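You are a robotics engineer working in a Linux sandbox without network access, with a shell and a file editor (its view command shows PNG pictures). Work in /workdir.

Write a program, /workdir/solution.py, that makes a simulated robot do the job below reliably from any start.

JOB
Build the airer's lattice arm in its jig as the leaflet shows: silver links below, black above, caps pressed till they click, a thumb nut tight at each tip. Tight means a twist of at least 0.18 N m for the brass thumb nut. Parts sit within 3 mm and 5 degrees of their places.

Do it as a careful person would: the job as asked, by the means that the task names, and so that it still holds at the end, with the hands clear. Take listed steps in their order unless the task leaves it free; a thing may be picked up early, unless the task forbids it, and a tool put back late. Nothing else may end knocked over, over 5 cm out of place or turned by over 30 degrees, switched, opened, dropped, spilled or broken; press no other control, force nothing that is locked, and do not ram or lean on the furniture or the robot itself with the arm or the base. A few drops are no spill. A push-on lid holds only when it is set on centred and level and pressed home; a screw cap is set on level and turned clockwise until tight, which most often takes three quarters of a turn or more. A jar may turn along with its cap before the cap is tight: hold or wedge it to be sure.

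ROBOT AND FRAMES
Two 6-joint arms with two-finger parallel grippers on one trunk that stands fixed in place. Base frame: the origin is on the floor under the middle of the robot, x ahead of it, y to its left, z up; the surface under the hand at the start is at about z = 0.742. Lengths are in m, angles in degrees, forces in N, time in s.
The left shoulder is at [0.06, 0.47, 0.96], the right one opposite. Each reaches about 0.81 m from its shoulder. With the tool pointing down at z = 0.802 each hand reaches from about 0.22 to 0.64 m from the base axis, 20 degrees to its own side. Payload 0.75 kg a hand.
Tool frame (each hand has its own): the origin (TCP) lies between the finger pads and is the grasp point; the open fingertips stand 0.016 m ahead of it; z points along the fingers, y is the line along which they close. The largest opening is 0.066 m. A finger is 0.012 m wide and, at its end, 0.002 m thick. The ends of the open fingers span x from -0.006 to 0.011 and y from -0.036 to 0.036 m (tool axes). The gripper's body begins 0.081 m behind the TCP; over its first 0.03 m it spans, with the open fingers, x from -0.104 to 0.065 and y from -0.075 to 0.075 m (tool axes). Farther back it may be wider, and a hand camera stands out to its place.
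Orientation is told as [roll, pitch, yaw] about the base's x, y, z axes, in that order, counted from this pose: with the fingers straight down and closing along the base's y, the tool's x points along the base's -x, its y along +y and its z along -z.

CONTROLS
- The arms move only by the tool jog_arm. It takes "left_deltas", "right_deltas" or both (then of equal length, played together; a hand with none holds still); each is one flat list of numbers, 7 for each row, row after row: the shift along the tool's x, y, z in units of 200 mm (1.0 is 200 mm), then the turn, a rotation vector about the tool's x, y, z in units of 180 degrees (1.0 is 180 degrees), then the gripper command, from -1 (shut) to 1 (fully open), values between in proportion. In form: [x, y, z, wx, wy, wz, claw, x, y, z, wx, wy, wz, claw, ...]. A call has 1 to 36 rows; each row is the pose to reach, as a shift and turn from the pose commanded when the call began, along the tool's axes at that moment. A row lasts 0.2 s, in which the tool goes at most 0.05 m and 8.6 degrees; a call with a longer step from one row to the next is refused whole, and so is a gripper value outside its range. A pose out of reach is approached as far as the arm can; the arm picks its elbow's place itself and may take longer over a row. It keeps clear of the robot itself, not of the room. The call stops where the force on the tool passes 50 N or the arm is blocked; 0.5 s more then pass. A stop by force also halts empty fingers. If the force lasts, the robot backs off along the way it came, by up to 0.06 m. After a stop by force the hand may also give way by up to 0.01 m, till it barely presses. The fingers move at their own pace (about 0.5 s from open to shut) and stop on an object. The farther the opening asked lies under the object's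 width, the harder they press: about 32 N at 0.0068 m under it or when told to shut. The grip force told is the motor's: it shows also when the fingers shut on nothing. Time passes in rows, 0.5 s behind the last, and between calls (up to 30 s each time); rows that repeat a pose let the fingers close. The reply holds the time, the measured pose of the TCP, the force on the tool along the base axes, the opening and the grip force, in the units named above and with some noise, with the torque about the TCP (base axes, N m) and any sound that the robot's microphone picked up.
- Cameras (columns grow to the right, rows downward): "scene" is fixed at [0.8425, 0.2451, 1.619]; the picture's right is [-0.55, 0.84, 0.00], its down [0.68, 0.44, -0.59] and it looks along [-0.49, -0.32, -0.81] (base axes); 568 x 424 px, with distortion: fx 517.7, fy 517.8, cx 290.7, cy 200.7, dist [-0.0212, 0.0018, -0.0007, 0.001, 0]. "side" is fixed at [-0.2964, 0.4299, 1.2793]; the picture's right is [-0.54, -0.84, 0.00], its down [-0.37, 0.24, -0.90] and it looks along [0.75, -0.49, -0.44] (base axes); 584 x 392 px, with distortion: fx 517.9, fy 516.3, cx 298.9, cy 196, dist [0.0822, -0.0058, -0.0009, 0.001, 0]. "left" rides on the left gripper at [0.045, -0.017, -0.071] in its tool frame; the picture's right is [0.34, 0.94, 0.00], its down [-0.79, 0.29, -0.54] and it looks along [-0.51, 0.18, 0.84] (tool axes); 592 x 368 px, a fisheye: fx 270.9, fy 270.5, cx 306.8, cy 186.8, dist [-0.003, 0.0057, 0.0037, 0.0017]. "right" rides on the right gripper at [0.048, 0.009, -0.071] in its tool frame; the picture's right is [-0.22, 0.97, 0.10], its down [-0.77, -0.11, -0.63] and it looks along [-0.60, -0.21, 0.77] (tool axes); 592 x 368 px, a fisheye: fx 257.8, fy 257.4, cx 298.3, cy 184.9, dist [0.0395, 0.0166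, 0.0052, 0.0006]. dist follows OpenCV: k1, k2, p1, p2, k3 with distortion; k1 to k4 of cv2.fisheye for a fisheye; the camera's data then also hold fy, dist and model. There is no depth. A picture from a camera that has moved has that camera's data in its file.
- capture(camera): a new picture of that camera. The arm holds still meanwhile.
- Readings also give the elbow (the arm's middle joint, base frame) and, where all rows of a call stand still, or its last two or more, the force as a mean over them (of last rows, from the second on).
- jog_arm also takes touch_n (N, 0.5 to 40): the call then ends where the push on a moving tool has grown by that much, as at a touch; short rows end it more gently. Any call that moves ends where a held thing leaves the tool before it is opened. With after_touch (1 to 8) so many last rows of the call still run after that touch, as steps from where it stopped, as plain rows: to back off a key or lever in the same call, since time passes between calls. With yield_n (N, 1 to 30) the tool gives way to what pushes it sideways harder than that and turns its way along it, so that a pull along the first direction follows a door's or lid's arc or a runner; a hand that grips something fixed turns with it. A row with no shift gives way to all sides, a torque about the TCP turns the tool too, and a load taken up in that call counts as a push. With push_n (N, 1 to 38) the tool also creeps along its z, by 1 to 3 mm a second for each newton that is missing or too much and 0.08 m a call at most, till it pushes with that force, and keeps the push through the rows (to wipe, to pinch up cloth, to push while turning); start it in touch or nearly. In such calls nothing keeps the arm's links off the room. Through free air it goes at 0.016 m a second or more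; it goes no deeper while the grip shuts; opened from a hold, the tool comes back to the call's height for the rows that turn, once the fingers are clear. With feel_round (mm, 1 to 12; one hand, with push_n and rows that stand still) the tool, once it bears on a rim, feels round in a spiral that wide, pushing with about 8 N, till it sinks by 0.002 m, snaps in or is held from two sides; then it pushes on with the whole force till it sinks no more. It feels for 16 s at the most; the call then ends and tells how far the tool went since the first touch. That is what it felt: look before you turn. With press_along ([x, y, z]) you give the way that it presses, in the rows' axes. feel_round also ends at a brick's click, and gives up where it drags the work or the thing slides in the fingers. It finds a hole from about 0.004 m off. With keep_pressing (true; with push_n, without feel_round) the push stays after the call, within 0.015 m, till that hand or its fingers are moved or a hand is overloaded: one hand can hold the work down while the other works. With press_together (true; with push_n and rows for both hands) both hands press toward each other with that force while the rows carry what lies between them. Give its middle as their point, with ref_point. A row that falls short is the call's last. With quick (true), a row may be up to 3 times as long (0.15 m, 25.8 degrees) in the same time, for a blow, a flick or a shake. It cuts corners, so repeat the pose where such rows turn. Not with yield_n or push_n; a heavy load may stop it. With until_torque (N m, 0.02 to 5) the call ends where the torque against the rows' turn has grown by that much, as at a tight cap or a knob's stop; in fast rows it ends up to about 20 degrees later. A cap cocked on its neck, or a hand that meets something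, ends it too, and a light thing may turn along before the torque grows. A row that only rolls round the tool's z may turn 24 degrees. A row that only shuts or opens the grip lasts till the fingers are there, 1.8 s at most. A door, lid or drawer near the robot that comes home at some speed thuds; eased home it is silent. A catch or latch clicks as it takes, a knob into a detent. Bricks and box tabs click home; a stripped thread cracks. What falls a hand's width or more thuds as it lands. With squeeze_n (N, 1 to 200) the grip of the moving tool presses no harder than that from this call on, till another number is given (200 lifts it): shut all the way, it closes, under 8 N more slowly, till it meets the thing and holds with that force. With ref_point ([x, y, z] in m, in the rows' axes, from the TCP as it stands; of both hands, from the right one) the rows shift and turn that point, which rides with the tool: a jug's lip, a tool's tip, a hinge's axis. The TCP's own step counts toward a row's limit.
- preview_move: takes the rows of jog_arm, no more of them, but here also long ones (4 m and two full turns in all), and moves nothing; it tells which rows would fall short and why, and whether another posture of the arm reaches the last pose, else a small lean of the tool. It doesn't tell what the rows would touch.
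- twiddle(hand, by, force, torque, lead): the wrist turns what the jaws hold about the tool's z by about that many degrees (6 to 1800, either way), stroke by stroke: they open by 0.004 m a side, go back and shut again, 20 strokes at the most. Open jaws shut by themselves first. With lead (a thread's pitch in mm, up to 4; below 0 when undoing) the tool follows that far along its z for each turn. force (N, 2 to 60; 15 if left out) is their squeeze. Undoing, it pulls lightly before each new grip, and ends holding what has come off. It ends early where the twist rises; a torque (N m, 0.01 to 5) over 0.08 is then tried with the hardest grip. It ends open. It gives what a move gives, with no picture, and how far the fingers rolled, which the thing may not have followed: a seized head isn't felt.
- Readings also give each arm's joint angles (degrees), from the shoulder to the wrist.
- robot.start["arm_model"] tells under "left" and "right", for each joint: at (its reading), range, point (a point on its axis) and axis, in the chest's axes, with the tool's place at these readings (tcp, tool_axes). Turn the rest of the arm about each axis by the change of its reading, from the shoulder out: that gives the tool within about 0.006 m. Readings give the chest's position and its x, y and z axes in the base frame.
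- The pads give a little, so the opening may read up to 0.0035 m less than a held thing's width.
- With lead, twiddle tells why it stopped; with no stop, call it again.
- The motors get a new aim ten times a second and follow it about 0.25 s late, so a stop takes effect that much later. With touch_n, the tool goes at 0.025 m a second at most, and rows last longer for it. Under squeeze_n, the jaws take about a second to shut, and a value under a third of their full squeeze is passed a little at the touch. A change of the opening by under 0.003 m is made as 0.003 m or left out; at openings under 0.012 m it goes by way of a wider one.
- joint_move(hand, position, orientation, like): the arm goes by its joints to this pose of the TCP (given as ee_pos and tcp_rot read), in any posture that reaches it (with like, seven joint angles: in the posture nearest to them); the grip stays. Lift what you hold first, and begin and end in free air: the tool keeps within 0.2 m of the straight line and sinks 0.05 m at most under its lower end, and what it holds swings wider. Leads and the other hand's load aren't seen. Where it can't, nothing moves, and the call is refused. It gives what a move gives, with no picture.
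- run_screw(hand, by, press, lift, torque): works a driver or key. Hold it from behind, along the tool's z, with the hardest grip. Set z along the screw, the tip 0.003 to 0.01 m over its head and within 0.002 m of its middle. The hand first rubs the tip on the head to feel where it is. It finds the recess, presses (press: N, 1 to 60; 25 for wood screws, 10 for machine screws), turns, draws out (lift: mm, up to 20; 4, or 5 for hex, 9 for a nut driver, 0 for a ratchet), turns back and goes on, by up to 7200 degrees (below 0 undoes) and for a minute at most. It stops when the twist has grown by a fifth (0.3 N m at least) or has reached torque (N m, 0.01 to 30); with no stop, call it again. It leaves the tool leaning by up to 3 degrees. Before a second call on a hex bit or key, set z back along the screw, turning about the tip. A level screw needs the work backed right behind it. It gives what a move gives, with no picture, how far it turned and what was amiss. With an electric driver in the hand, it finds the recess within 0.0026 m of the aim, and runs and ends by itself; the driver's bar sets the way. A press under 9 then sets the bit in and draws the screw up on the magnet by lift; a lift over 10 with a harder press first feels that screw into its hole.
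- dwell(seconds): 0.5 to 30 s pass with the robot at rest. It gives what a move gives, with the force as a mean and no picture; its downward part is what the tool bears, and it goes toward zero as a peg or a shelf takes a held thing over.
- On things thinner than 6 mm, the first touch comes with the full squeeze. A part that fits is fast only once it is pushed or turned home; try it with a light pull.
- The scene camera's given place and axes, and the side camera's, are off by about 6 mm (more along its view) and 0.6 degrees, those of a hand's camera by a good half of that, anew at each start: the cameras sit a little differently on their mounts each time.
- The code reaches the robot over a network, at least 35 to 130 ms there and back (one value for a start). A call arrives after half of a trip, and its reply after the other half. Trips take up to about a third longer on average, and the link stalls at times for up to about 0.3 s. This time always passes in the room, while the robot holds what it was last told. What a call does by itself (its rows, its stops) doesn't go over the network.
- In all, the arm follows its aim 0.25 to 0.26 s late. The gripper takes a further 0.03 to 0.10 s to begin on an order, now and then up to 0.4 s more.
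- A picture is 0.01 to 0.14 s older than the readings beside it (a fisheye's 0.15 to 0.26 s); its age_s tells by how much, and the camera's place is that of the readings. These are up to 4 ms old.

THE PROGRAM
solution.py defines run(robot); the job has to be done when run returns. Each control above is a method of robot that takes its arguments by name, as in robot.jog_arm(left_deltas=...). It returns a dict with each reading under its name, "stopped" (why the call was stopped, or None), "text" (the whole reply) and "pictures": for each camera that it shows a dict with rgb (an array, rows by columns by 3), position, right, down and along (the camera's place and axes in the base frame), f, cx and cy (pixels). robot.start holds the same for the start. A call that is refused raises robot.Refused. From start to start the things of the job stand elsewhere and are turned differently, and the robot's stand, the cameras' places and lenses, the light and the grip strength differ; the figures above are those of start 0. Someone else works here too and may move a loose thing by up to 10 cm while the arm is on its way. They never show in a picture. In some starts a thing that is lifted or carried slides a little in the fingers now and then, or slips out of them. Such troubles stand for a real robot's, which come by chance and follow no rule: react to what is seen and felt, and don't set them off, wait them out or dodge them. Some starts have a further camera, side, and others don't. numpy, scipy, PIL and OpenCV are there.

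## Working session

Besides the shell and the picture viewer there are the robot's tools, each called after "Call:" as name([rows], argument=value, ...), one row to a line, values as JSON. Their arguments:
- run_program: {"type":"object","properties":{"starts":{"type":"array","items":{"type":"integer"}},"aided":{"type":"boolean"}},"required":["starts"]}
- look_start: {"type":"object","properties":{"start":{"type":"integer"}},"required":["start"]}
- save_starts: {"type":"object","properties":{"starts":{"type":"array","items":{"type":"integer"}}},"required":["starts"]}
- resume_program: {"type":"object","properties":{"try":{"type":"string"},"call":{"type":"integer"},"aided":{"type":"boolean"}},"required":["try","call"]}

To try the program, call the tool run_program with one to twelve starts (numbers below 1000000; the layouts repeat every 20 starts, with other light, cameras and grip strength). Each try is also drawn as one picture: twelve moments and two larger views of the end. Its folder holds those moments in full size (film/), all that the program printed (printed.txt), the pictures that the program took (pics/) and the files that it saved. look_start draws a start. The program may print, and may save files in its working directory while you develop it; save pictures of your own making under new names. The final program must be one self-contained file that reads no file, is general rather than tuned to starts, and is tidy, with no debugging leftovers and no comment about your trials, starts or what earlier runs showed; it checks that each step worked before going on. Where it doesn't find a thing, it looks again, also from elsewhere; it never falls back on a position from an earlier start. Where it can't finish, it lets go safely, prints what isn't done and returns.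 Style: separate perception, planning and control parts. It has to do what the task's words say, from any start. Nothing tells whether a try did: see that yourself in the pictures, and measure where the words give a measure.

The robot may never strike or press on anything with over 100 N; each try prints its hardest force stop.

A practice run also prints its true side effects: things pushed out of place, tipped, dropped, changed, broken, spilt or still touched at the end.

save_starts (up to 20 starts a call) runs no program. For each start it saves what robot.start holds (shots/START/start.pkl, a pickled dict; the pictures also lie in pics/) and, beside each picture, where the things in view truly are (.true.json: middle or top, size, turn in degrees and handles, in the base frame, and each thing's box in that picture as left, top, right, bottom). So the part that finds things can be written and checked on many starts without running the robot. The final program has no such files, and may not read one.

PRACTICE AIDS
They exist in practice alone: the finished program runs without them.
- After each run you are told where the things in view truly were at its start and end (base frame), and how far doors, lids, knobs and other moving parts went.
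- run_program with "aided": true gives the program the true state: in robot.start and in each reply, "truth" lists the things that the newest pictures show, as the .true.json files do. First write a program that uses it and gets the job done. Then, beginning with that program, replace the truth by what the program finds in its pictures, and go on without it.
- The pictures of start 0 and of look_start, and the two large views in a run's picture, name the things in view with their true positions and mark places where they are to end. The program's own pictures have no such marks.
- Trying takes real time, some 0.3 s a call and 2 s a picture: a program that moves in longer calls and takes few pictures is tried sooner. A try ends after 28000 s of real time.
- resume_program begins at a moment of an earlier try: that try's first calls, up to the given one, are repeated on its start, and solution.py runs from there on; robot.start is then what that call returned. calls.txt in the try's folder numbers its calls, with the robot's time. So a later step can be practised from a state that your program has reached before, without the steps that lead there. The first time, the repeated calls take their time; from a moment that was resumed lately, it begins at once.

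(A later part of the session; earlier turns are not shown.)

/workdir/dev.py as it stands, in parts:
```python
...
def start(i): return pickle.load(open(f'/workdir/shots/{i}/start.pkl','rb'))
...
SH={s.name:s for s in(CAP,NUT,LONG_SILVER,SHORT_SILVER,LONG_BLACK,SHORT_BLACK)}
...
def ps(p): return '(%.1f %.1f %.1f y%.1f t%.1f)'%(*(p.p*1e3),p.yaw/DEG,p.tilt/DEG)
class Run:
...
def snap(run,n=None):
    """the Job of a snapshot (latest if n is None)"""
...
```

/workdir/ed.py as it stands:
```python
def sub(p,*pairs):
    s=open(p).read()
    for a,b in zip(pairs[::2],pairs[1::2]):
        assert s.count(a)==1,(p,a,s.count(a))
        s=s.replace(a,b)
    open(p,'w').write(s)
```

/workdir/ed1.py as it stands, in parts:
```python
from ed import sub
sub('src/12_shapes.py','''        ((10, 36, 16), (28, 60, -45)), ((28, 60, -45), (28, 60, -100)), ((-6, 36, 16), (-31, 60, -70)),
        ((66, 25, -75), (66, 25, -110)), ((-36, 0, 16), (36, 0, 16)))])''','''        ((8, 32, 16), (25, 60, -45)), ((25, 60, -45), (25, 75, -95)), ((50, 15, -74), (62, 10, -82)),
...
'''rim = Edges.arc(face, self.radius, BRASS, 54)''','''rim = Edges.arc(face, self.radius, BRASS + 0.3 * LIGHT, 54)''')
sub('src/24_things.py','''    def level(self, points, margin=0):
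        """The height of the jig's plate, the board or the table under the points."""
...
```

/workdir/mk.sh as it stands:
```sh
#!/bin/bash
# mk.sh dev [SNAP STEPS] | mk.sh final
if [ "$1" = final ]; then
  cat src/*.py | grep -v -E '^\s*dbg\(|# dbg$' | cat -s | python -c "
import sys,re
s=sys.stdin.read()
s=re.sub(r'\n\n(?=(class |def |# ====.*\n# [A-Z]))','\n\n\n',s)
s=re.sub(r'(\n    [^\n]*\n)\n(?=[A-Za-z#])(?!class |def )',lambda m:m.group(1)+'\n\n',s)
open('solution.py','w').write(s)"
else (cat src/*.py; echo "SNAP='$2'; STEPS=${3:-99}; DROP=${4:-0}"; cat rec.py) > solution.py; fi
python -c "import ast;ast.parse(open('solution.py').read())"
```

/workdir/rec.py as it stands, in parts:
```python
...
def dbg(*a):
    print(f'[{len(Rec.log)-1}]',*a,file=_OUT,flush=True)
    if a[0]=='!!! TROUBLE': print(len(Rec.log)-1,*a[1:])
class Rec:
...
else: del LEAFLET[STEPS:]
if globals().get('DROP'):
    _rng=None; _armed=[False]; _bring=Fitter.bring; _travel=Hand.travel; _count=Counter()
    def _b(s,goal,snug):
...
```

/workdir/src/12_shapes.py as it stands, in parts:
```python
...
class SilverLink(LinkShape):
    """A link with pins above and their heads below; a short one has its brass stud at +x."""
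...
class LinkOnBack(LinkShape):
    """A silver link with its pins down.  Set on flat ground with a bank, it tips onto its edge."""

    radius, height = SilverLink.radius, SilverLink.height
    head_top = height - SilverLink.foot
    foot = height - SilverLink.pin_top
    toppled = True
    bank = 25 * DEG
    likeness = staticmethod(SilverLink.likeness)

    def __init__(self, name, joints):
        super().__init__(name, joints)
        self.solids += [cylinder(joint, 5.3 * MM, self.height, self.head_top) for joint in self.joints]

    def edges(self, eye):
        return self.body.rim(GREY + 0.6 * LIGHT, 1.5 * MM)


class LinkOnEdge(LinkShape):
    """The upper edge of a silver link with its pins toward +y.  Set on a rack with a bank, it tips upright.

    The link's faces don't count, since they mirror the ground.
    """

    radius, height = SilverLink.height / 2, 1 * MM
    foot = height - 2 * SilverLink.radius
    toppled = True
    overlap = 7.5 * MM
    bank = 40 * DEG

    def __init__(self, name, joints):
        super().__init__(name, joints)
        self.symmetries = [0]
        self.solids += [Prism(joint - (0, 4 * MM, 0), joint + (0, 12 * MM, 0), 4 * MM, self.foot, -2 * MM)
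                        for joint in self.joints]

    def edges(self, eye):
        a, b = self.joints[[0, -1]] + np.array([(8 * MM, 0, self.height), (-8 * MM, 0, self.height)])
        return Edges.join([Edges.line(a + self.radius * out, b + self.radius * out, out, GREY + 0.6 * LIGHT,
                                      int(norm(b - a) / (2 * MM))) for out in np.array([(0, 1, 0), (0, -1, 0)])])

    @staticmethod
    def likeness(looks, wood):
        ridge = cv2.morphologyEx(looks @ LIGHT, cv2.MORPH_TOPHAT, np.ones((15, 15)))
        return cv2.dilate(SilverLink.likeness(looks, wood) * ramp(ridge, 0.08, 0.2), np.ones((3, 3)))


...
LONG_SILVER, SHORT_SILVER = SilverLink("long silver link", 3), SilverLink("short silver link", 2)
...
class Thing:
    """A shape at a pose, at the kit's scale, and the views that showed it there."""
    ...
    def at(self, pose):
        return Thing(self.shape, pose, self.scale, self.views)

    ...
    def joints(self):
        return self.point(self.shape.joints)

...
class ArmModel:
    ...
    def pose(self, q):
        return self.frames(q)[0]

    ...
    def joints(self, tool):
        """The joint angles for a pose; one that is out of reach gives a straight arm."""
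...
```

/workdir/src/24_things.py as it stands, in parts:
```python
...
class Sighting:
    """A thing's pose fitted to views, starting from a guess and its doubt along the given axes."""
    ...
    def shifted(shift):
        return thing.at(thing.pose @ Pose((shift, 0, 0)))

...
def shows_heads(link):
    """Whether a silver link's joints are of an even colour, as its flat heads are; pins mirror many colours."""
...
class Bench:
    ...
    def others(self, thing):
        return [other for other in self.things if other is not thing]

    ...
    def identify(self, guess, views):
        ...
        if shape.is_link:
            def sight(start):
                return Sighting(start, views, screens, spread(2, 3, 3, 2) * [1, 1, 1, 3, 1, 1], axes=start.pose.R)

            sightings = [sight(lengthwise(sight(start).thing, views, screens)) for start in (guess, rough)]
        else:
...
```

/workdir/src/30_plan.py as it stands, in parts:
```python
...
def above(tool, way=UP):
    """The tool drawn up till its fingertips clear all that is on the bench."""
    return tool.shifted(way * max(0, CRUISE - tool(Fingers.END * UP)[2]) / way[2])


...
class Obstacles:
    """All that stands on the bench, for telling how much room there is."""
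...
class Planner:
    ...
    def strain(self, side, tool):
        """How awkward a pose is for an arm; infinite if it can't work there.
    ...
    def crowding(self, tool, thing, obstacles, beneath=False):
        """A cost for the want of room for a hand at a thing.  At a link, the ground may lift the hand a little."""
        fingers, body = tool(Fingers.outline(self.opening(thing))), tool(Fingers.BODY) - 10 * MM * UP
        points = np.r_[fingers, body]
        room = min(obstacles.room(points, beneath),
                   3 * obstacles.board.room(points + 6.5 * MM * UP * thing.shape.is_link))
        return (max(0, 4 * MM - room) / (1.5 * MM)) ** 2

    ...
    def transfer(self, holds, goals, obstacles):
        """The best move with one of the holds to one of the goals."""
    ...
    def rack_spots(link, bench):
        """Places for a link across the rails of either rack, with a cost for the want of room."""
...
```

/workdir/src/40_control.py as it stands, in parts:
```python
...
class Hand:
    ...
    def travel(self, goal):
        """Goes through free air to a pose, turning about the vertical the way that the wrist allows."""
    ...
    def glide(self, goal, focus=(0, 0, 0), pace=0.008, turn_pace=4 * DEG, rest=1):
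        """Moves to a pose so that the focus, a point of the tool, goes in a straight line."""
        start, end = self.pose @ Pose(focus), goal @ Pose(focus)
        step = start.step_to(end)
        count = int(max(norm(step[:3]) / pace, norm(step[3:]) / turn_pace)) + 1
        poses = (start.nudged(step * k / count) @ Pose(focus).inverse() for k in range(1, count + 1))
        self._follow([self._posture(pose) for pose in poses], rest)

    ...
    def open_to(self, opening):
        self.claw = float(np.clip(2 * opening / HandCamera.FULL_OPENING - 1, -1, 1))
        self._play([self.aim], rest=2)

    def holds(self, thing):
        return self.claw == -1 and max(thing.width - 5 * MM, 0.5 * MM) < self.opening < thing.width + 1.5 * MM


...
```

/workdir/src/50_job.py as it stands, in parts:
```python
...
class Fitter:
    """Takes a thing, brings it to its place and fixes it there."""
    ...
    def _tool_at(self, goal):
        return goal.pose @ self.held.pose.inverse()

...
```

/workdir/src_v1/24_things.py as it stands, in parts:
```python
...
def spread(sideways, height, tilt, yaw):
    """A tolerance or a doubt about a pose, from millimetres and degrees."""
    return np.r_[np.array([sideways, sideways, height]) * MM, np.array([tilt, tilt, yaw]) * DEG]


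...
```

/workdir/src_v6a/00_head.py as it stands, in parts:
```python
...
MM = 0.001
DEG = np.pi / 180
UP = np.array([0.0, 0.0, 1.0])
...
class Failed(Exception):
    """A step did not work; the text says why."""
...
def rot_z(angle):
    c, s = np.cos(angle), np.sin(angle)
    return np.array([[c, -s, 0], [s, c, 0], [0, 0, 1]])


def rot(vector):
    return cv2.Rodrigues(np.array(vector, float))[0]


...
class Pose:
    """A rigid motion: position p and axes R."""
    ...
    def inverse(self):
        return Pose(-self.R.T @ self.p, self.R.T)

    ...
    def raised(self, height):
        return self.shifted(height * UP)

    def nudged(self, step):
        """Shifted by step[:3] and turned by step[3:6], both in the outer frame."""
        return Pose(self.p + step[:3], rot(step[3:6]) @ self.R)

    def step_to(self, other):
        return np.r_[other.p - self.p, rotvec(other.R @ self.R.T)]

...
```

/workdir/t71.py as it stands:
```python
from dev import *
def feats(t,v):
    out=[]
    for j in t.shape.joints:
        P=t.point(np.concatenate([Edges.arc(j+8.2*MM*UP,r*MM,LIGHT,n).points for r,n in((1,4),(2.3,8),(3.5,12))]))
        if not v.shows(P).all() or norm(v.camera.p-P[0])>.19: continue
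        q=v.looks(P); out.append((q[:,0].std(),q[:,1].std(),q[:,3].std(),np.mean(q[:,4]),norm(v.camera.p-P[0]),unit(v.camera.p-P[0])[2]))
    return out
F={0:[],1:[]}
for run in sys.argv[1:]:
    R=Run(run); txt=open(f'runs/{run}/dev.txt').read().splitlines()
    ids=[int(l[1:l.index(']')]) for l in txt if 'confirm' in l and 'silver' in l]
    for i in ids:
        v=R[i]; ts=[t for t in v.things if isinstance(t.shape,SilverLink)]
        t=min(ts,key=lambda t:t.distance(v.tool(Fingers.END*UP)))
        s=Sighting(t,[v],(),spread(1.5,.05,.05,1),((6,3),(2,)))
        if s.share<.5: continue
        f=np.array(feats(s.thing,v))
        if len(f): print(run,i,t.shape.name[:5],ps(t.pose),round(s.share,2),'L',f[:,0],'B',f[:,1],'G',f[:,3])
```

View /workdir/v/a.png

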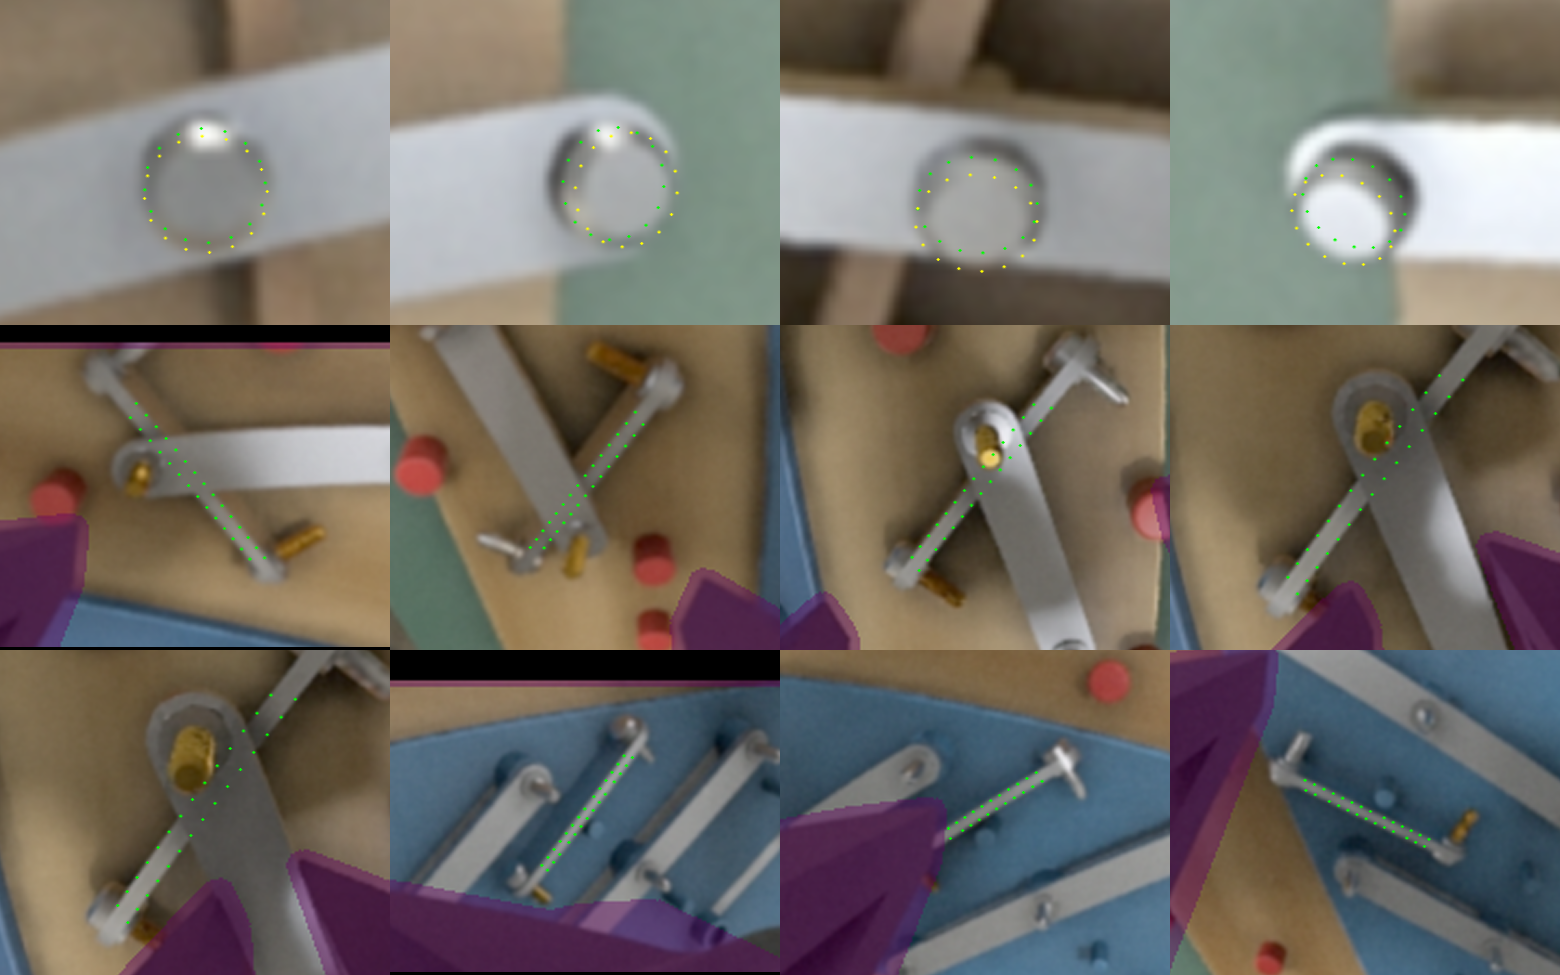

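```bash
cd /workdir && python - <<'E'
from ed import sub
sub('src/12_shapes.py','radius, height = SilverLink.height / 2, 1 * MM','radius, height = 2 * MM, 1 * MM',
'''    head_top = height - SilverLink.foot
''','''    head_top = 6.5 * MM
''')
sub('src/24_things.py','''            def sight(start):
                return Sighting(start, views, screens, spread(2, 3, 3, 2) * [1, 1, 1, 3, 1, 1], axes=start.pose.R)
''','''            def sight(start):
                doubt = spread(2, 3, 3, 2) * [1, 1, 1, 0.1 if shape.toppled else 3, 1, 1]
                return Sighting(start, views, screens, doubt, axes=start.pose.R)
''')
E
cat > t75.py <<'E'
from dev import *
import re
M=[]
def dbg2(*a):
    if a[0]=='  mottling': M.append(a[1])
import dev; dev.dbg=dbg2; dev.shows_heads.__globals__['dbg']=dbg2
for d in sorted(glob.glob('runs/030_*'))+sorted(glob.glob('runs/023_*'))[:8]:
    run=d[5:]
    try: R=Run(run)
    except Exception: continue
    out=[]; sc=snap(run).rig.calibration.scale
    for l in open(d+'/dev.txt'):
        m=re.match(r'\[(\d+)\] identify (\w+ silver link) .*\((\d+), ([\d.]+), \'\((\S+) (\S+) (\S+) y(\S+) t\S+\)\'\)\]',l)
        if m and float(m[4])>.7:
            i=int(m[1]); ids=sorted(k for k in R.K if k<=i)[-2:]
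            t=Thing(SH[m[2]],Pose(np.array([float(m[k]) for k in(5,6,7)])*MM,rot_z(float(m[8])*DEG)),sc,[R[k] for k in ids])
            shows_heads(t); out.append(f'{m[2][0]}{np.mean(M[-1]):.3f}/{len(M[-1])}')
    print(run,*out)
E
python t75.py; sed -i 's/8.2\*MM/6.5*MM/' t71.py; python t71.py 030_start4 030_start5 030_start6 030_start8 030_start2 030_start7 030_start3| grep long | cut -c1-130; python t73.py | grep -v mottl
```

```text
030_start1 l0.015/5 l0.013/5 l0.013/5 l0.012/5 l0.012/5 l0.016/5 l0.014/5 l0.015/5 l0.019/5 l0.014/5
030_start2 s0.313/4 s0.321/4 s0.224/4 s0.314/4
030_start3 s0.276/3
030_start4 s0.277/4
030_start5 s0.260/4 s0.218/4
030_start6 s0.279/4
030_start7
030_start8 l0.099/6 s0.267/4
023_start11 s0.274/4
023_start12 s0.279/4
023_start13 s0.311/4
023_start14 l0.110/6 s0.265/4 s0.242/4
023_start15 s0.303/4
023_start17
023_start18 s0.311/4 s0.296/3
023_start19 s0.283/4
030_start4 48 long  (-19.2 327.5 7.6 y-82.2 t0.0) 0.87 L [0.11 0.12] B [0.12 0.03] G [-0.19 -0.18]
030_start4 52 long  (-18.4 327.1 7.9 y-82.5 t0.1) 0.77 L [0.14 0.12] B [0.12 0.03] G [-0.2  -0.17]
030_start4 85 long  (32.2 310.7 7.5 y-73.3 t0.0) 0.92 L [0.14 0.09] B [0.08 0.04] G [-0.19 -0.14]
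030_start4 89 long  (32.6 311.1 7.1 y-73.5 t0.2) 0.91 L [0.25 0.15] B [0.14 0.05] G [-0.2  -0.18]
030_start5 34 long  (15.3 298.4 7.5 y-97.6 t0.0) 0.84 L [0.15 0.09] B [0.09 0.02] G [-0.21 -0.11]
030_start5 37 long  (14.7 298.9 8.2 y-97.4 t0.1) 0.82 L [0.17 0.15] B [0.1  0.02] G [-0.25 -0.1 ]
030_start5 90 long  (-36.4 306.6 7.8 y68.1 t0.0) 0.95 L [0.18 0.23] B [0.13 0.05] G [-0.26 -0.1 ]
030_start5 94 long  (-35.8 307.0 7.5 y68.0 t0.1) 0.98 L [0.25 0.26 0.18] B [0.16 0.1  0.06] G [-0.26 -0.21 -0.2 ]
030_start6 34 long  (-33.2 325.2 6.7 y-99.1 t0.0) 0.88 L [0.1  0.07] B [0.09 0.02] G [-0.18 -0.16]
030_start6 39 long  (-33.2 325.4 6.9 y-99.3 t0.1) 0.91 L [0.15 0.14] B [0.11 0.04] G [-0.19 -0.17]
030_start6 74 long  (36.4 305.6 7.4 y-89.0 t0.0) 0.94 L [0.15 0.06] B [0.09 0.04] G [-0.17 -0.16]
030_start6 78 long  (36.0 306.3 7.9 y-89.1 t0.1) 0.96 L [0.21 0.15] B [0.13 0.04] G [-0.18 -0.19]
030_start8 34 long  (20.3 306.5 7.1 y-83.9 t0.0) 0.92 L [0.18 0.11] B [0.07 0.05] G [-0.21 -0.09]
030_start8 38 long  (20.4 307.1 6.9 y-83.9 t0.1) 0.88 L [0.15 0.16] B [0.09 0.05] G [-0.24 -0.07]
030_start8 61 long  (16.8 215.1 7.6 y-74.3 t0.3) 0.86 L [0.13 0.09] B [0.14 0.05] G [-0.2 -0.1]
030_start8 65 long  (16.7 215.5 7.6 y-74.3 t0.6) 0.84 L [0.2 0.1] B [0.17 0.08] G [-0.24 -0.1 ]
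030_start8 122 long  (-32.6 293.8 7.3 y-86.3 t0.0) 0.9 L [0.1  0.09] B [0.11 0.06] G [-0.22 -0.1 ]
030_start8 126 long  (-32.8 294.6 7.2 y-86.3 t0.0) 0.91 L [0.14 0.08 0.08] B [0.11 0.07 0.1 ] G [-0.2 -0.1 -0.2]
030_start2 48 long  (24.5 297.0 7.2 y-90.0 t0.0) 0.94 L [0.11 0.09] B [0.08 0.04] G [-0.21 -0.13]
030_start2 51 long  (24.4 298.0 7.3 y-90.0 t0.2) 0.92 L [0.15 0.11] B [0.1  0.04] G [-0.23 -0.17]
030_start2 73 long  (29.5 3.3 11.5 y-68.3 t4.4) 0.88 L [0.13 0.08] B [0.11 0.04] G [-0.15 -0.05]
030_start2 76 long  (29.4 3.4 11.5 y-68.3 t4.4) 0.89 L [0.15 0.08] B [0.13 0.05] G [-0.18 -0.05]
030_start2 106 long  (-24.4 307.9 7.4 y-84.9 t0.0) 0.92 L [0.14 0.1 ] B [0.09 0.09] G [-0.16 -0.19]
030_start2 110 long  (-24.1 308.3 7.4 y-85.0 t0.1) 0.91 L [0.17 0.14] B [0.14 0.07] G [-0.17 -0.23]
030_start7 40 long  (-18.7 304.5 6.9 y-89.6 t0.0) 0.92 L [0.16 0.13] B [0.08 0.08] G [-0.15 -0.17]
030_start7 43 long  (-18.6 305.2 6.9 y-89.7 t0.1) 0.92 L [0.19 0.17] B [0.13 0.09] G [-0.18 -0.19]
030_start7 66 long  (-16.3 212.8 12.2 y-79.2 t6.5) 0.95 L [0.18 0.11] B [0.14 0.03] G [-0.21 -0.09]
030_start7 70 long  (-16.1 212.7 12.3 y-79.3 t6.5) 0.94 L [0.29 0.13] B [0.18 0.06] G [-0.24 -0.1 ]
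030_start7 102 long  (34.1 305.2 7.5 y-96.9 t0.0) 0.93 L [0.19 0.17] B [0.09 0.03] G [-0.14 -0.1 ]
030_start7 106 long  (34.0 306.2 7.8 y-97.0 t0.0) 0.91 L [0.19 0.14] B [0.12 0.1 ] G [-0.16 -0.2 ]
030_start3 34 long  (35.1 309.8 7.9 y-80.3 t0.0) 0.92 L [0.14 0.06] B [0.13 0.08] G [-0.32 -0.3 ]
030_start3 37 long  (35.5 310.5 7.2 y-80.5 t0.2) 0.9 L [0.21 0.15] B [0.14 0.06] G [-0.33 -0.26]
030_start3 79 long  (-9.6 300.7 6.6 y-92.8 t0.0) 0.91 L [0.15 0.17] B [0.16 0.07] G [-0.3  -0.15]
030_start3 83 long  (-9.9 301.6 6.9 y-92.9 t0.2) 0.9 L [0.19 0.2  0.08] B [0.2  0.1  0.04] G [-0.34 -0.33 -0.24]
identify short silver link [(68, 0.59, '(-112.9 -35.2 6.8 y48.6 t0.3)'), (76, 0.66, '(-119.3 -42.4 6.6 y48.4 t0.6)'), (76, 0.66, '(-119.4 -42.4 7.3 y48.6 t0.0)')]
  colour 0.76 (-121.3 -44.6 7.3 y48.6 t0.0) LinkOnEdge
PLAN ('left', 3.6, '(-121.3 -44.6 7.3 y48.6 t0.0)', '(-42.8 308.9 18.7 y90.0 t40.0)', array([5.88, 0.  , 8.95]), 15, array([-56.66,  61.17,  45.42, -15.89,  71.56,  84.59]), array([-14.52,  55.58,  64.52, -20.94,  97.34,  79.5 ])) 2.1 s
identify short silver link [(54, 0.47, '(-120.2 -43.8 7.4 y48.9 t1.4)'), (61, 0.53, '(-102.8 -30.7 -3.5 y46.8 t3.0)'), (12, 0.1, '(-104.6 -28.9 8.2 y47.9 t0.0)')]
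  colour 0.52 (-112.3 -40.8 -2.8 y46.8 t3.0) LinkOnEdge
not found
identify short silver link [(59, 0.86, '(-33.3 14.7 3.3 y134.5 t0.4)'), (109, 1.0, '(-33.3 24.0 16.8 y134.5 t0.0)'), (108, 1.0, '(-33.3 24.0 16.8 y134.6 t0.0)')]
  colour 1.0 (-34.0 24.8 16.8 y-45.4 t0.0) LinkOnEdge
PLAN ('left', 5.7, '(-34.0 24.8 16.8 y-45.4 t0.0)', '(-40.6 295.0 19.1 y90.0 t40.0)', array([-11.74,   0.  ,   8.95]), 15, array([-44.84,  39.55,  87.82,   0.2 ,  39.47,  -0.33]), array([ -18.85,   54.63,   67.15,    2.22,  101.96, -104.54])) 1.3 s
identify short silver link [(99, 0.99, '(-37.7 28.3 16.4 y134.8 t0.4)'), (98, 1.0, '(-36.6 27.1 16.4 y134.7 t0.4)'), (98, 1.0, '(-36.5 27.2 16.6 y134.7 t0.0)')]
  colour 0.9 (-34.4 25.0 16.6 y-45.3 t0.0) LinkOnEdge
PLAN ('left', 5.7, '(-34.4 25.0 16.6 y-45.3 t0.0)', '(-40.6 295.0 19.1 y90.0 t40.0)', array([-11.74,   0.  ,   8.95]), 15, array([-44.88,  39.49,  87.99,   0.29,  39.36,  -0.61]), array([ -18.85,   54.63,   67.15,    2.22,  101.96, -104.54])) 1.3 s
identify long silver link [(305, 0.91, '(-48.3 315.0 9.6 y99.0 t0.4)'), (305, 0.91, '(-48.3 315.0 9.6 y99.0 t0.4)'), (303, 0.91, '(-48.3 315.0 9.7 y99.1 t0.1)')]
  colour 0.94 (-48.3 315.0 9.7 y99.1 t0.1) LinkOnBack
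PLAN ('left', 0.5, '(-48.3 315.0 9.7 y-80.9 t0.1)', '(-22.5 221.3 8.0 y-0.0 t25.0)', array([-37.07,   0.  ,  12.6 ]), 0, array([-14.23,  26.05, 109.79,  -2.98,  45.83,  58.1 ]), array([-38.68,  45.18,  77.57,  15.52,  77.47, -54.73])) 1.3 s
identify long silver link [(291, 0.88, '(-49.5 314.8 9.6 y100.0 t0.3)'), (291, 0.88, '(-49.5 314.8 9.6 y100.0 t0.3)'), (291, 0.88, '(-49.5 314.8 9.6 y100.1 t0.2)')]
  colour 0.89 (-49.5 314.8 9.6 y100.1 t0.2) LinkOnBack
PLAN ('left', 0.4, '(-49.5 314.8 9.6 y-79.9 t0.2)', '(-22.5 221.3 8.0 y-0.0 t25.0)', array([-37.07,   0.  ,  12.6 ]), 0, array([-14.37,  25.84, 110.18,  -2.95,  45.67,  56.94]), array([-38.68,  45.18,  77.57,  15.52,  77.47, -54.73])) 1.2 s
```

```bash
cd /workdir && cat > t76.py <<'E'
from dev import *
print(start(0)['arm_model']['left']['range'])
J=snap('030_start7',193); B=J.bench; P=J.planner; sc=J.rig.calibration.scale
B.loose=[t for t in B.loose if t.shape is not SHORT_SILVER]
t=Thing(SHORT_SILVER.on_edge,Pose(np.array([-34,24.8,16.8])*MM,rot_z(-45.4*DEG)),sc); B.loose.append(t); O=Obstacles(B.board,B.others(t))
foot = Pose(t.shape.foot * t.scale * UP); bank = foot @ Pose((0, SilverLink.radius, 0), rot((t.shape.bank, 0, 0))) @ foot.inverse()
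H=P.holds(t,O); print(len(H),[(h.side,round(h.cost,1)) for h in H[:60:4]])
for c,s in list(P.rack_spots(t,B))[::5]:
    m=P.transfer(H[:60],[s.at(s.pose@bank)],O)
    print(round(c,1),ps(s.pose),round(m.cost,1),m.side and (m.side,P.calibration.joints(m.side,m.goal.pose@m.grip)/DEG,round(P.crowding(m.goal.pose@m.grip,t,O),1)))
E
python t76.py
```

```text
[[-175.0, 175.0], [-104.0, 70.0], [0.0, 0.0], [2.0, 178.0], [-175.0, 175.0], [-105.0, 126.0], [-175.0, 175.0]]
71 [('left', 0.6), ('left', 1.3), ('left', 1.8), ('left', 2.3), ('left', 3.1), ('left', 4.4), ('left', 6.0), ('left', 6.9), ('left', 7.7), ('left', 8.5), ('left', 8.7), ('left', 9.4), ('left', 14.0), ('left', 17.8), ('left', 20.5)]
64.4 (-120.5 -295.0 22.8 y90.0 t0.0) inf None
60.4 (-108.6 -295.0 22.8 y-90.0 t0.0) inf None
62.7 (-90.6 -295.0 22.8 y90.0 t0.0) inf None
62.9 (-78.6 -295.0 22.8 y-90.0 t0.0) inf None
61.6 (-60.7 -295.0 22.8 y90.0 t0.0) inf None
59.3 (-48.7 -295.0 22.8 y-90.0 t0.0) inf None
56.6 (-30.8 -295.0 22.8 y90.0 t0.0) inf None
63.9 (-18.8 -295.0 22.8 y-90.0 t0.0) inf None
12.5 (-0.8 -295.0 22.8 y90.0 t0.0) inf None
42.3 (11.1 -295.0 22.8 y-90.0 t0.0) inf None
0.0 (-120.5 295.0 22.8 y90.0 t0.0) 5.7 ('left', array([ -21.97,   43.03,   91.83,    0.09,   89.  , -107.37]), 3.8)
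0.0 (-108.6 295.0 22.8 y-90.0 t0.0) inf None
0.0 (-90.6 295.0 22.8 y90.0 t0.0) 5.7 ('left', array([ -20.66,   47.  ,   83.29,    0.97,   93.54, -106.32]), 3.8)
0.0 (-78.6 295.0 22.8 y-90.0 t0.0) inf None
0.0 (-60.7 295.0 22.8 y90.0 t0.0) 5.7 ('left', array([ -19.49,   51.53,   73.67,    1.76,   98.58, -105.23]), 3.8)
0.0 (-48.7 295.0 22.8 y-90.0 t0.0) inf None
0.0 (-30.8 295.0 22.8 y90.0 t0.0) 7.3 ('left', array([ -12.85,   54.17,   67.07,   -8.7 ,   99.48, -101.76]), 6.0)
0.0 (-18.8 295.0 22.8 y-90.0 t0.0) inf None
0.0 (-0.8 295.0 22.8 y90.0 t0.0) inf None
0.0 (11.1 295.0 22.8 y-90.0 t0.0) inf None
```

```bash
cd /workdir && python - <<'E'
from ed import sub
sub('rec.py',"if globals().get('DROP'):\n",'''if globals().get('DROP',0)<0:
    _rng=None; _bring=Fitter.bring; _count=Counter()
    def _b(s,goal,snug):
        global _rng
        _rng=_rng or np.random.default_rng(int(abs(Rec.log[0][2]['left_ee_pos'][0])*1e4))
        key=len(s.bench.fitted)
        if snug and not _count[key] and _rng.random()<-DROP:
            _count[key]+=1; h=s.rig.hand; a=above(h.pose); b=above(s._tool_at(goal)); h.glide(a)
            for k in range(200):
                m=a.nudged(a.step_to(b)*_rng.uniform(0,1)).shifted([_rng.uniform(-.06,0),0,.012])@Pose(R=rot((_rng.choice([-1,1])*_rng.uniform(45,55)*DEG,0,0)))
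                if s.planner.strain(h.side,m)<9: break
            h.travel(m); h.open_to(.04); dbg('INJECTED TOPPLE',ps(m),k); print(len(Rec.log),'injected topple')
            h.glide(m@Pose((0,0,-.04))); h.travel(Pose(m.p,a.R).raised(.02)); raise Failed('injected')
        return _bring(s,goal,snug)
    Fitter.bring=_b
elif globals().get('DROP'):
''')
E
./mk.sh dev "" 4 -1
```

```text
(no output)
```

Call:
run_program(starts=[1,3,7,9])

```text
start 1: the program ran to its end; ended at 1851 s after 789 calls; force stops 0; side effects: none; picture: runs/032_start1/film.png
truly, at the start (base frame, m): long silver link middle [0.532, 0.322, 0.78], turned 112.0 degrees; long silver link middle [0.472, 0.326, 0.78], turned 109.0 degrees; short silver link middle [0.403, 0.317, 0.781], turned -90.0 degrees; short silver link middle [0.372, 0.309, 0.781], turned 94.0 degrees; long black link middle [0.554, -0.282, 0.775], turned -99.0 degrees; long black link middle [0.512, -0.288, 0.775], turned -103.0 degrees; short black link middle [0.462, -0.286, 0.775], turned -91.0 degrees; short black link middle [0.415, -0.288, 0.775], turned 119.0 degrees; red pivot cap middle [0.326, 0.091, 0.754], turned 100.0 degrees; red pivot cap middle [0.374, 0.059, 0.765], turned 123.0 degrees; red pivot cap middle [0.368, -0.047, 0.765], turned -152.0 degrees; red pivot cap middle [0.361, -0.086, 0.765], turned -93.0 degrees; red pivot cap middle [0.409, 0.129, 0.765], turned -113.0 degrees; red pivot cap middle [0.377, 0.024, 0.765], turned -8.0 degrees; brass thumb nut middle [0.356, 0.228, 0.765], turned 35.0 degrees; red pivot cap middle [0.414, -0.021, 0.765], turned 94.0 degrees
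truly, at the end (base frame, m): long silver link middle [0.477, 0.231, 0.769], turned 2.0 degrees; long silver link middle [0.519, -0.04, 0.786], turned 134.0 degrees; short silver link middle [0.403, 0.317, 0.781], turned -89.0 degrees; short silver link middle [0.372, 0.31, 0.781], turned 94.0 degrees; long black link middle [0.554, -0.282, 0.775], turned -99.0 degrees; long black link middle [0.512, -0.288, 0.775], turned -103.0 degrees; short black link middle [0.462, -0.286, 0.775], turned -91.0 degrees; short black link middle [0.415, -0.288, 0.775], turned 119.0 degrees; red pivot cap middle [0.326, 0.091, 0.754], turned 100.0 degrees; red pivot cap middle [0.374, 0.06, 0.765], turned 123.0 degrees; red pivot cap middle [0.368, -0.047, 0.765], turned -152.0 degrees; red pivot cap middle [0.361, -0.086, 0.765], turned -93.0 degrees; red pivot cap middle [0.409, 0.129, 0.765], turned -113.0 degrees; red pivot cap middle [0.377, 0.024, 0.765], turned -8.0 degrees; brass thumb nut middle [0.357, 0.228, 0.765], turned 35.0 degrees; red pivot cap middle [0.414, -0.021, 0.765], turned 94.0 degrees
53 injected topple
54 injected
178 injected topple
180 injected
317 the long silver link did not go down in its place
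412 no long silver link was found within reach
453 no long silver link was found within reach
500 no long silver link was found within reach
547 no long silver link was found within reach
606 no long silver link was found within reach
651 no long silver link was found within reach
702 no long silver link was found within reach
743 no long silver link was found within reach
784 no long silver link was found within reach
Stopped: no long silver link was found within reach.
Not fitted: 1 x long silver link, 2 x short silver link.

start 3: the program ran to its end; ended at 969 s after 530 calls; force stops 0; side effects: none; picture: runs/032_start3/film.png
truly, at the start (base frame, m): long silver link middle [0.525, 0.284, 0.769], turned 94.0 degrees; long silver link middle [0.479, 0.279, 0.769], turned 81.0 degrees; short silver link middle [0.434, 0.291, 0.77], turned 74.0 degrees; short silver link middle [0.366, 0.298, 0.77], turned -96.0 degrees; long black link middle [0.456, -0.334, 0.764], turned 67.0 degrees; long black link middle [0.403, -0.324, 0.764], turned 86.0 degrees; short black link middle [0.35, -0.321, 0.764], turned -76.0 degrees; short black link middle [0.309, -0.314, 0.764], turned -95.0 degrees; red pivot cap middle [0.32, 0.077, 0.755], turned -86.0 degrees; red pivot cap middle [0.296, 0.017, 0.755], turned -150.0 degrees; red pivot cap middle [0.291, -0.036, 0.755], turned 9.0 degrees; red pivot cap middle [0.261, -0.189, 0.744], turned 98.0 degrees; red pivot cap middle [0.38, 0.086, 0.755], turned 101.0 degrees; red pivot cap middle [0.351, 0.059, 0.755], turned -11.0 degrees; brass thumb nut middle [0.353, 0.128, 0.755], turned -86.0 degrees; red pivot cap middle [0.348, -0.094, 0.755], turned -150.0 degrees
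truly, at the end (base frame, m): long silver link middle [0.465, 0.033, 0.774], turned -56.0 degrees; long silver link middle [0.454, -0.077, 0.774], turned 125.0 degrees; short silver link middle [0.496, 0.113, 0.776], turned -56.0 degrees; short silver link middle [0.423, -0.156, 0.776], turned 124.0 degrees; long black link middle [0.456, -0.334, 0.764], turned 67.0 degrees; long black link middle [0.403, -0.324, 0.764], turned 86.0 degrees; short black link middle [0.35, -0.321, 0.764], turned -76.0 degrees; short black link middle [0.31, -0.314, 0.764], turned -95.0 degrees; red pivot cap middle [0.321, 0.077, 0.755], turned -86.0 degrees; red pivot cap middle [0.296, 0.017, 0.755], turned -150.0 degrees; red pivot cap middle [0.291, -0.036, 0.755], turned 9.0 degrees; red pivot cap middle [0.261, -0.189, 0.744], turned 98.0 degrees; red pivot cap middle [0.38, 0.086, 0.755], turned 101.0 degrees; red pivot cap middle [0.351, 0.059, 0.755], turned -11.0 degrees; brass thumb nut middle [0.353, 0.128, 0.755], turned -86.0 degrees; red pivot cap middle [0.348, -0.094, 0.755], turned -150.0 degrees
45 injected topple
46 injected
184 the left hand was stopped: stopped in row 7 (left hand): the held thing left the tool; the commanded pose is now the measured one
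296 injected topple
297 injected
432 injected topple
433 injected
The lattice arm is built: 8 links seated, 8 caps clicked, 2 thumb nuts tight.

start 7: the program ran to its end; ended at 724 s after 386 calls; force stops 0; side effects: none; picture: runs/032_start7/film.png
truly, at the start (base frame, m): long silver link middle [0.504, 0.37, 0.767], turned 83.0 degrees; long silver link middle [0.451, 0.37, 0.767], turned 90.0 degrees; short silver link middle [0.393, 0.353, 0.768], turned 100.0 degrees; short silver link middle [0.35, 0.36, 0.768], turned 90.0 degrees; long black link middle [0.493, -0.236, 0.761], turned -84.0 degrees; long black link middle [0.445, -0.232, 0.761], turned -85.0 degrees; short black link middle [0.398, -0.229, 0.761], turned -60.0 degrees; short black link middle [0.353, -0.235, 0.761], turned 112.0 degrees; red pivot cap middle [0.298, 0.218, 0.741], turned -132.0 degrees; red pivot cap middle [0.313, 0.139, 0.752], turned -145.0 degrees; red pivot cap middle [0.295, 0.051, 0.741], turned -78.0 degrees; red pivot cap middle [0.347, -0.096, 0.752], turned -20.0 degrees; red pivot cap middle [0.363, 0.226, 0.752], turned -175.0 degrees; red pivot cap middle [0.375, 0.127, 0.752], turned -29.0 degrees; brass thumb nut middle [0.322, 0.255, 0.752], turned -117.0 degrees; red pivot cap middle [0.35, 0.014, 0.752], turned 111.0 degrees
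truly, at the end (base frame, m): long silver link middle [0.47, 0.124, 0.774], turned -50.0 degrees; long silver link middle [0.47, 0.004, 0.774], turned 130.0 degrees; short silver link middle [0.444, -0.087, 0.775], turned 130.0 degrees; short silver link middle [0.496, 0.214, 0.775], turned -50.0 degrees; long black link middle [0.493, -0.236, 0.761], turned -84.0 degrees; long black link middle [0.445, -0.232, 0.761], turned -85.0 degrees; short black link middle [0.398, -0.229, 0.761], turned -60.0 degrees; short black link middle [0.353, -0.235, 0.761], turned 112.0 degrees; red pivot cap middle [0.298, 0.218, 0.741], turned -132.0 degrees; red pivot cap middle [0.313, 0.139, 0.752], turned -145.0 degrees; red pivot cap middle [0.295, 0.051, 0.741], turned -78.0 degrees; red pivot cap middle [0.347, -0.096, 0.752], turned -20.0 degrees; red pivot cap middle [0.363, 0.226, 0.752], turned -175.0 degrees; red pivot cap middle [0.375, 0.127, 0.752], turned -29.0 degrees; brass thumb nut middle [0.323, 0.255, 0.752], turned -117.0 degrees; red pivot cap middle [0.35, 0.014, 0.752], turned 111.0 degrees
61 injected topple
62 injected
172 injected topple
173 injected
241 row 20 steps farther than a row can; nothing moved
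308 the short silver link does not lie as it was seen
328 injected topple
329 injected
The lattice arm is built: 8 links seated, 8 caps clicked, 2 thumb nuts tight.

start 9: the program ran to its end; ended at 929 s after 448 calls; force stops 0; side effects: none; picture: runs/032_start9/film.png
truly, at the start (base frame, m): long silver link middle [0.514, 0.27, 0.765], turned -100.0 degrees; long silver link middle [0.465, 0.269, 0.765], turned 66.0 degrees; short silver link middle [0.409, 0.283, 0.766], turned -95.0 degrees; short silver link middle [0.37, 0.29, 0.766], turned 75.0 degrees; long black link middle [0.448, -0.327, 0.76], turned 77.0 degrees; long black link middle [0.405, -0.323, 0.76], turned -99.0 degrees; short black link middle [0.355, -0.313, 0.76], turned -103.0 degrees; short black link middle [0.312, -0.313, 0.76], turned 65.0 degrees; red pivot cap middle [0.32, 0.1, 0.752], turned 85.0 degrees; red pivot cap middle [0.298, -0.021, 0.752], turned -72.0 degrees; red pivot cap middle [0.331, -0.078, 0.752], turned -52.0 degrees; red pivot cap middle [0.295, -0.135, 0.752], turned -156.0 degrees; red pivot cap middle [0.337, 0.051, 0.752], turned 179.0 degrees; red pivot cap middle [0.337, 0.014, 0.752], turned 49.0 degrees; brass thumb nut middle [0.324, 0.168, 0.751], turned 21.0 degrees; red pivot cap middle [0.353, -0.025, 0.752], turned -148.0 degrees
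truly, at the end (base frame, m): long silver link middle [0.45, -0.079, 0.772], turned 125.0 degrees; long silver link middle [0.459, 0.034, 0.772], turned 126.0 degrees; short silver link middle [0.49, 0.117, 0.773], turned -55.0 degrees; short silver link middle [0.419, -0.161, 0.773], turned 125.0 degrees; long black link middle [0.448, -0.327, 0.76], turned 77.0 degrees; long black link middle [0.406, -0.323, 0.76], turned -99.0 degrees; short black link middle [0.355, -0.313, 0.76], turned -103.0 degrees; short black link middle [0.312, -0.313, 0.76], turned 65.0 degrees; red pivot cap middle [0.32, 0.1, 0.752], turned 85.0 degrees; red pivot cap middle [0.298, -0.021, 0.752], turned -72.0 degrees; red pivot cap middle [0.331, -0.078, 0.752], turned -52.0 degrees; red pivot cap middle [0.295, -0.135, 0.752], turned -156.0 degrees; red pivot cap middle [0.338, 0.051, 0.752], turned 178.0 degrees; red pivot cap middle [0.362, 0.012, 0.752], turned 49.0 degrees; brass thumb nut middle [0.324, 0.168, 0.751], turned 21.0 degrees; red pivot cap middle [0.353, -0.025, 0.752], turned -148.0 degrees
52 injected topple
53 injected
159 injected topple
160 injected
254 injected topple
255 injected
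402 injected topple
403 injected
The lattice arm is built: 8 links seated, 8 caps clicked, 2 thumb nuts tight.
```

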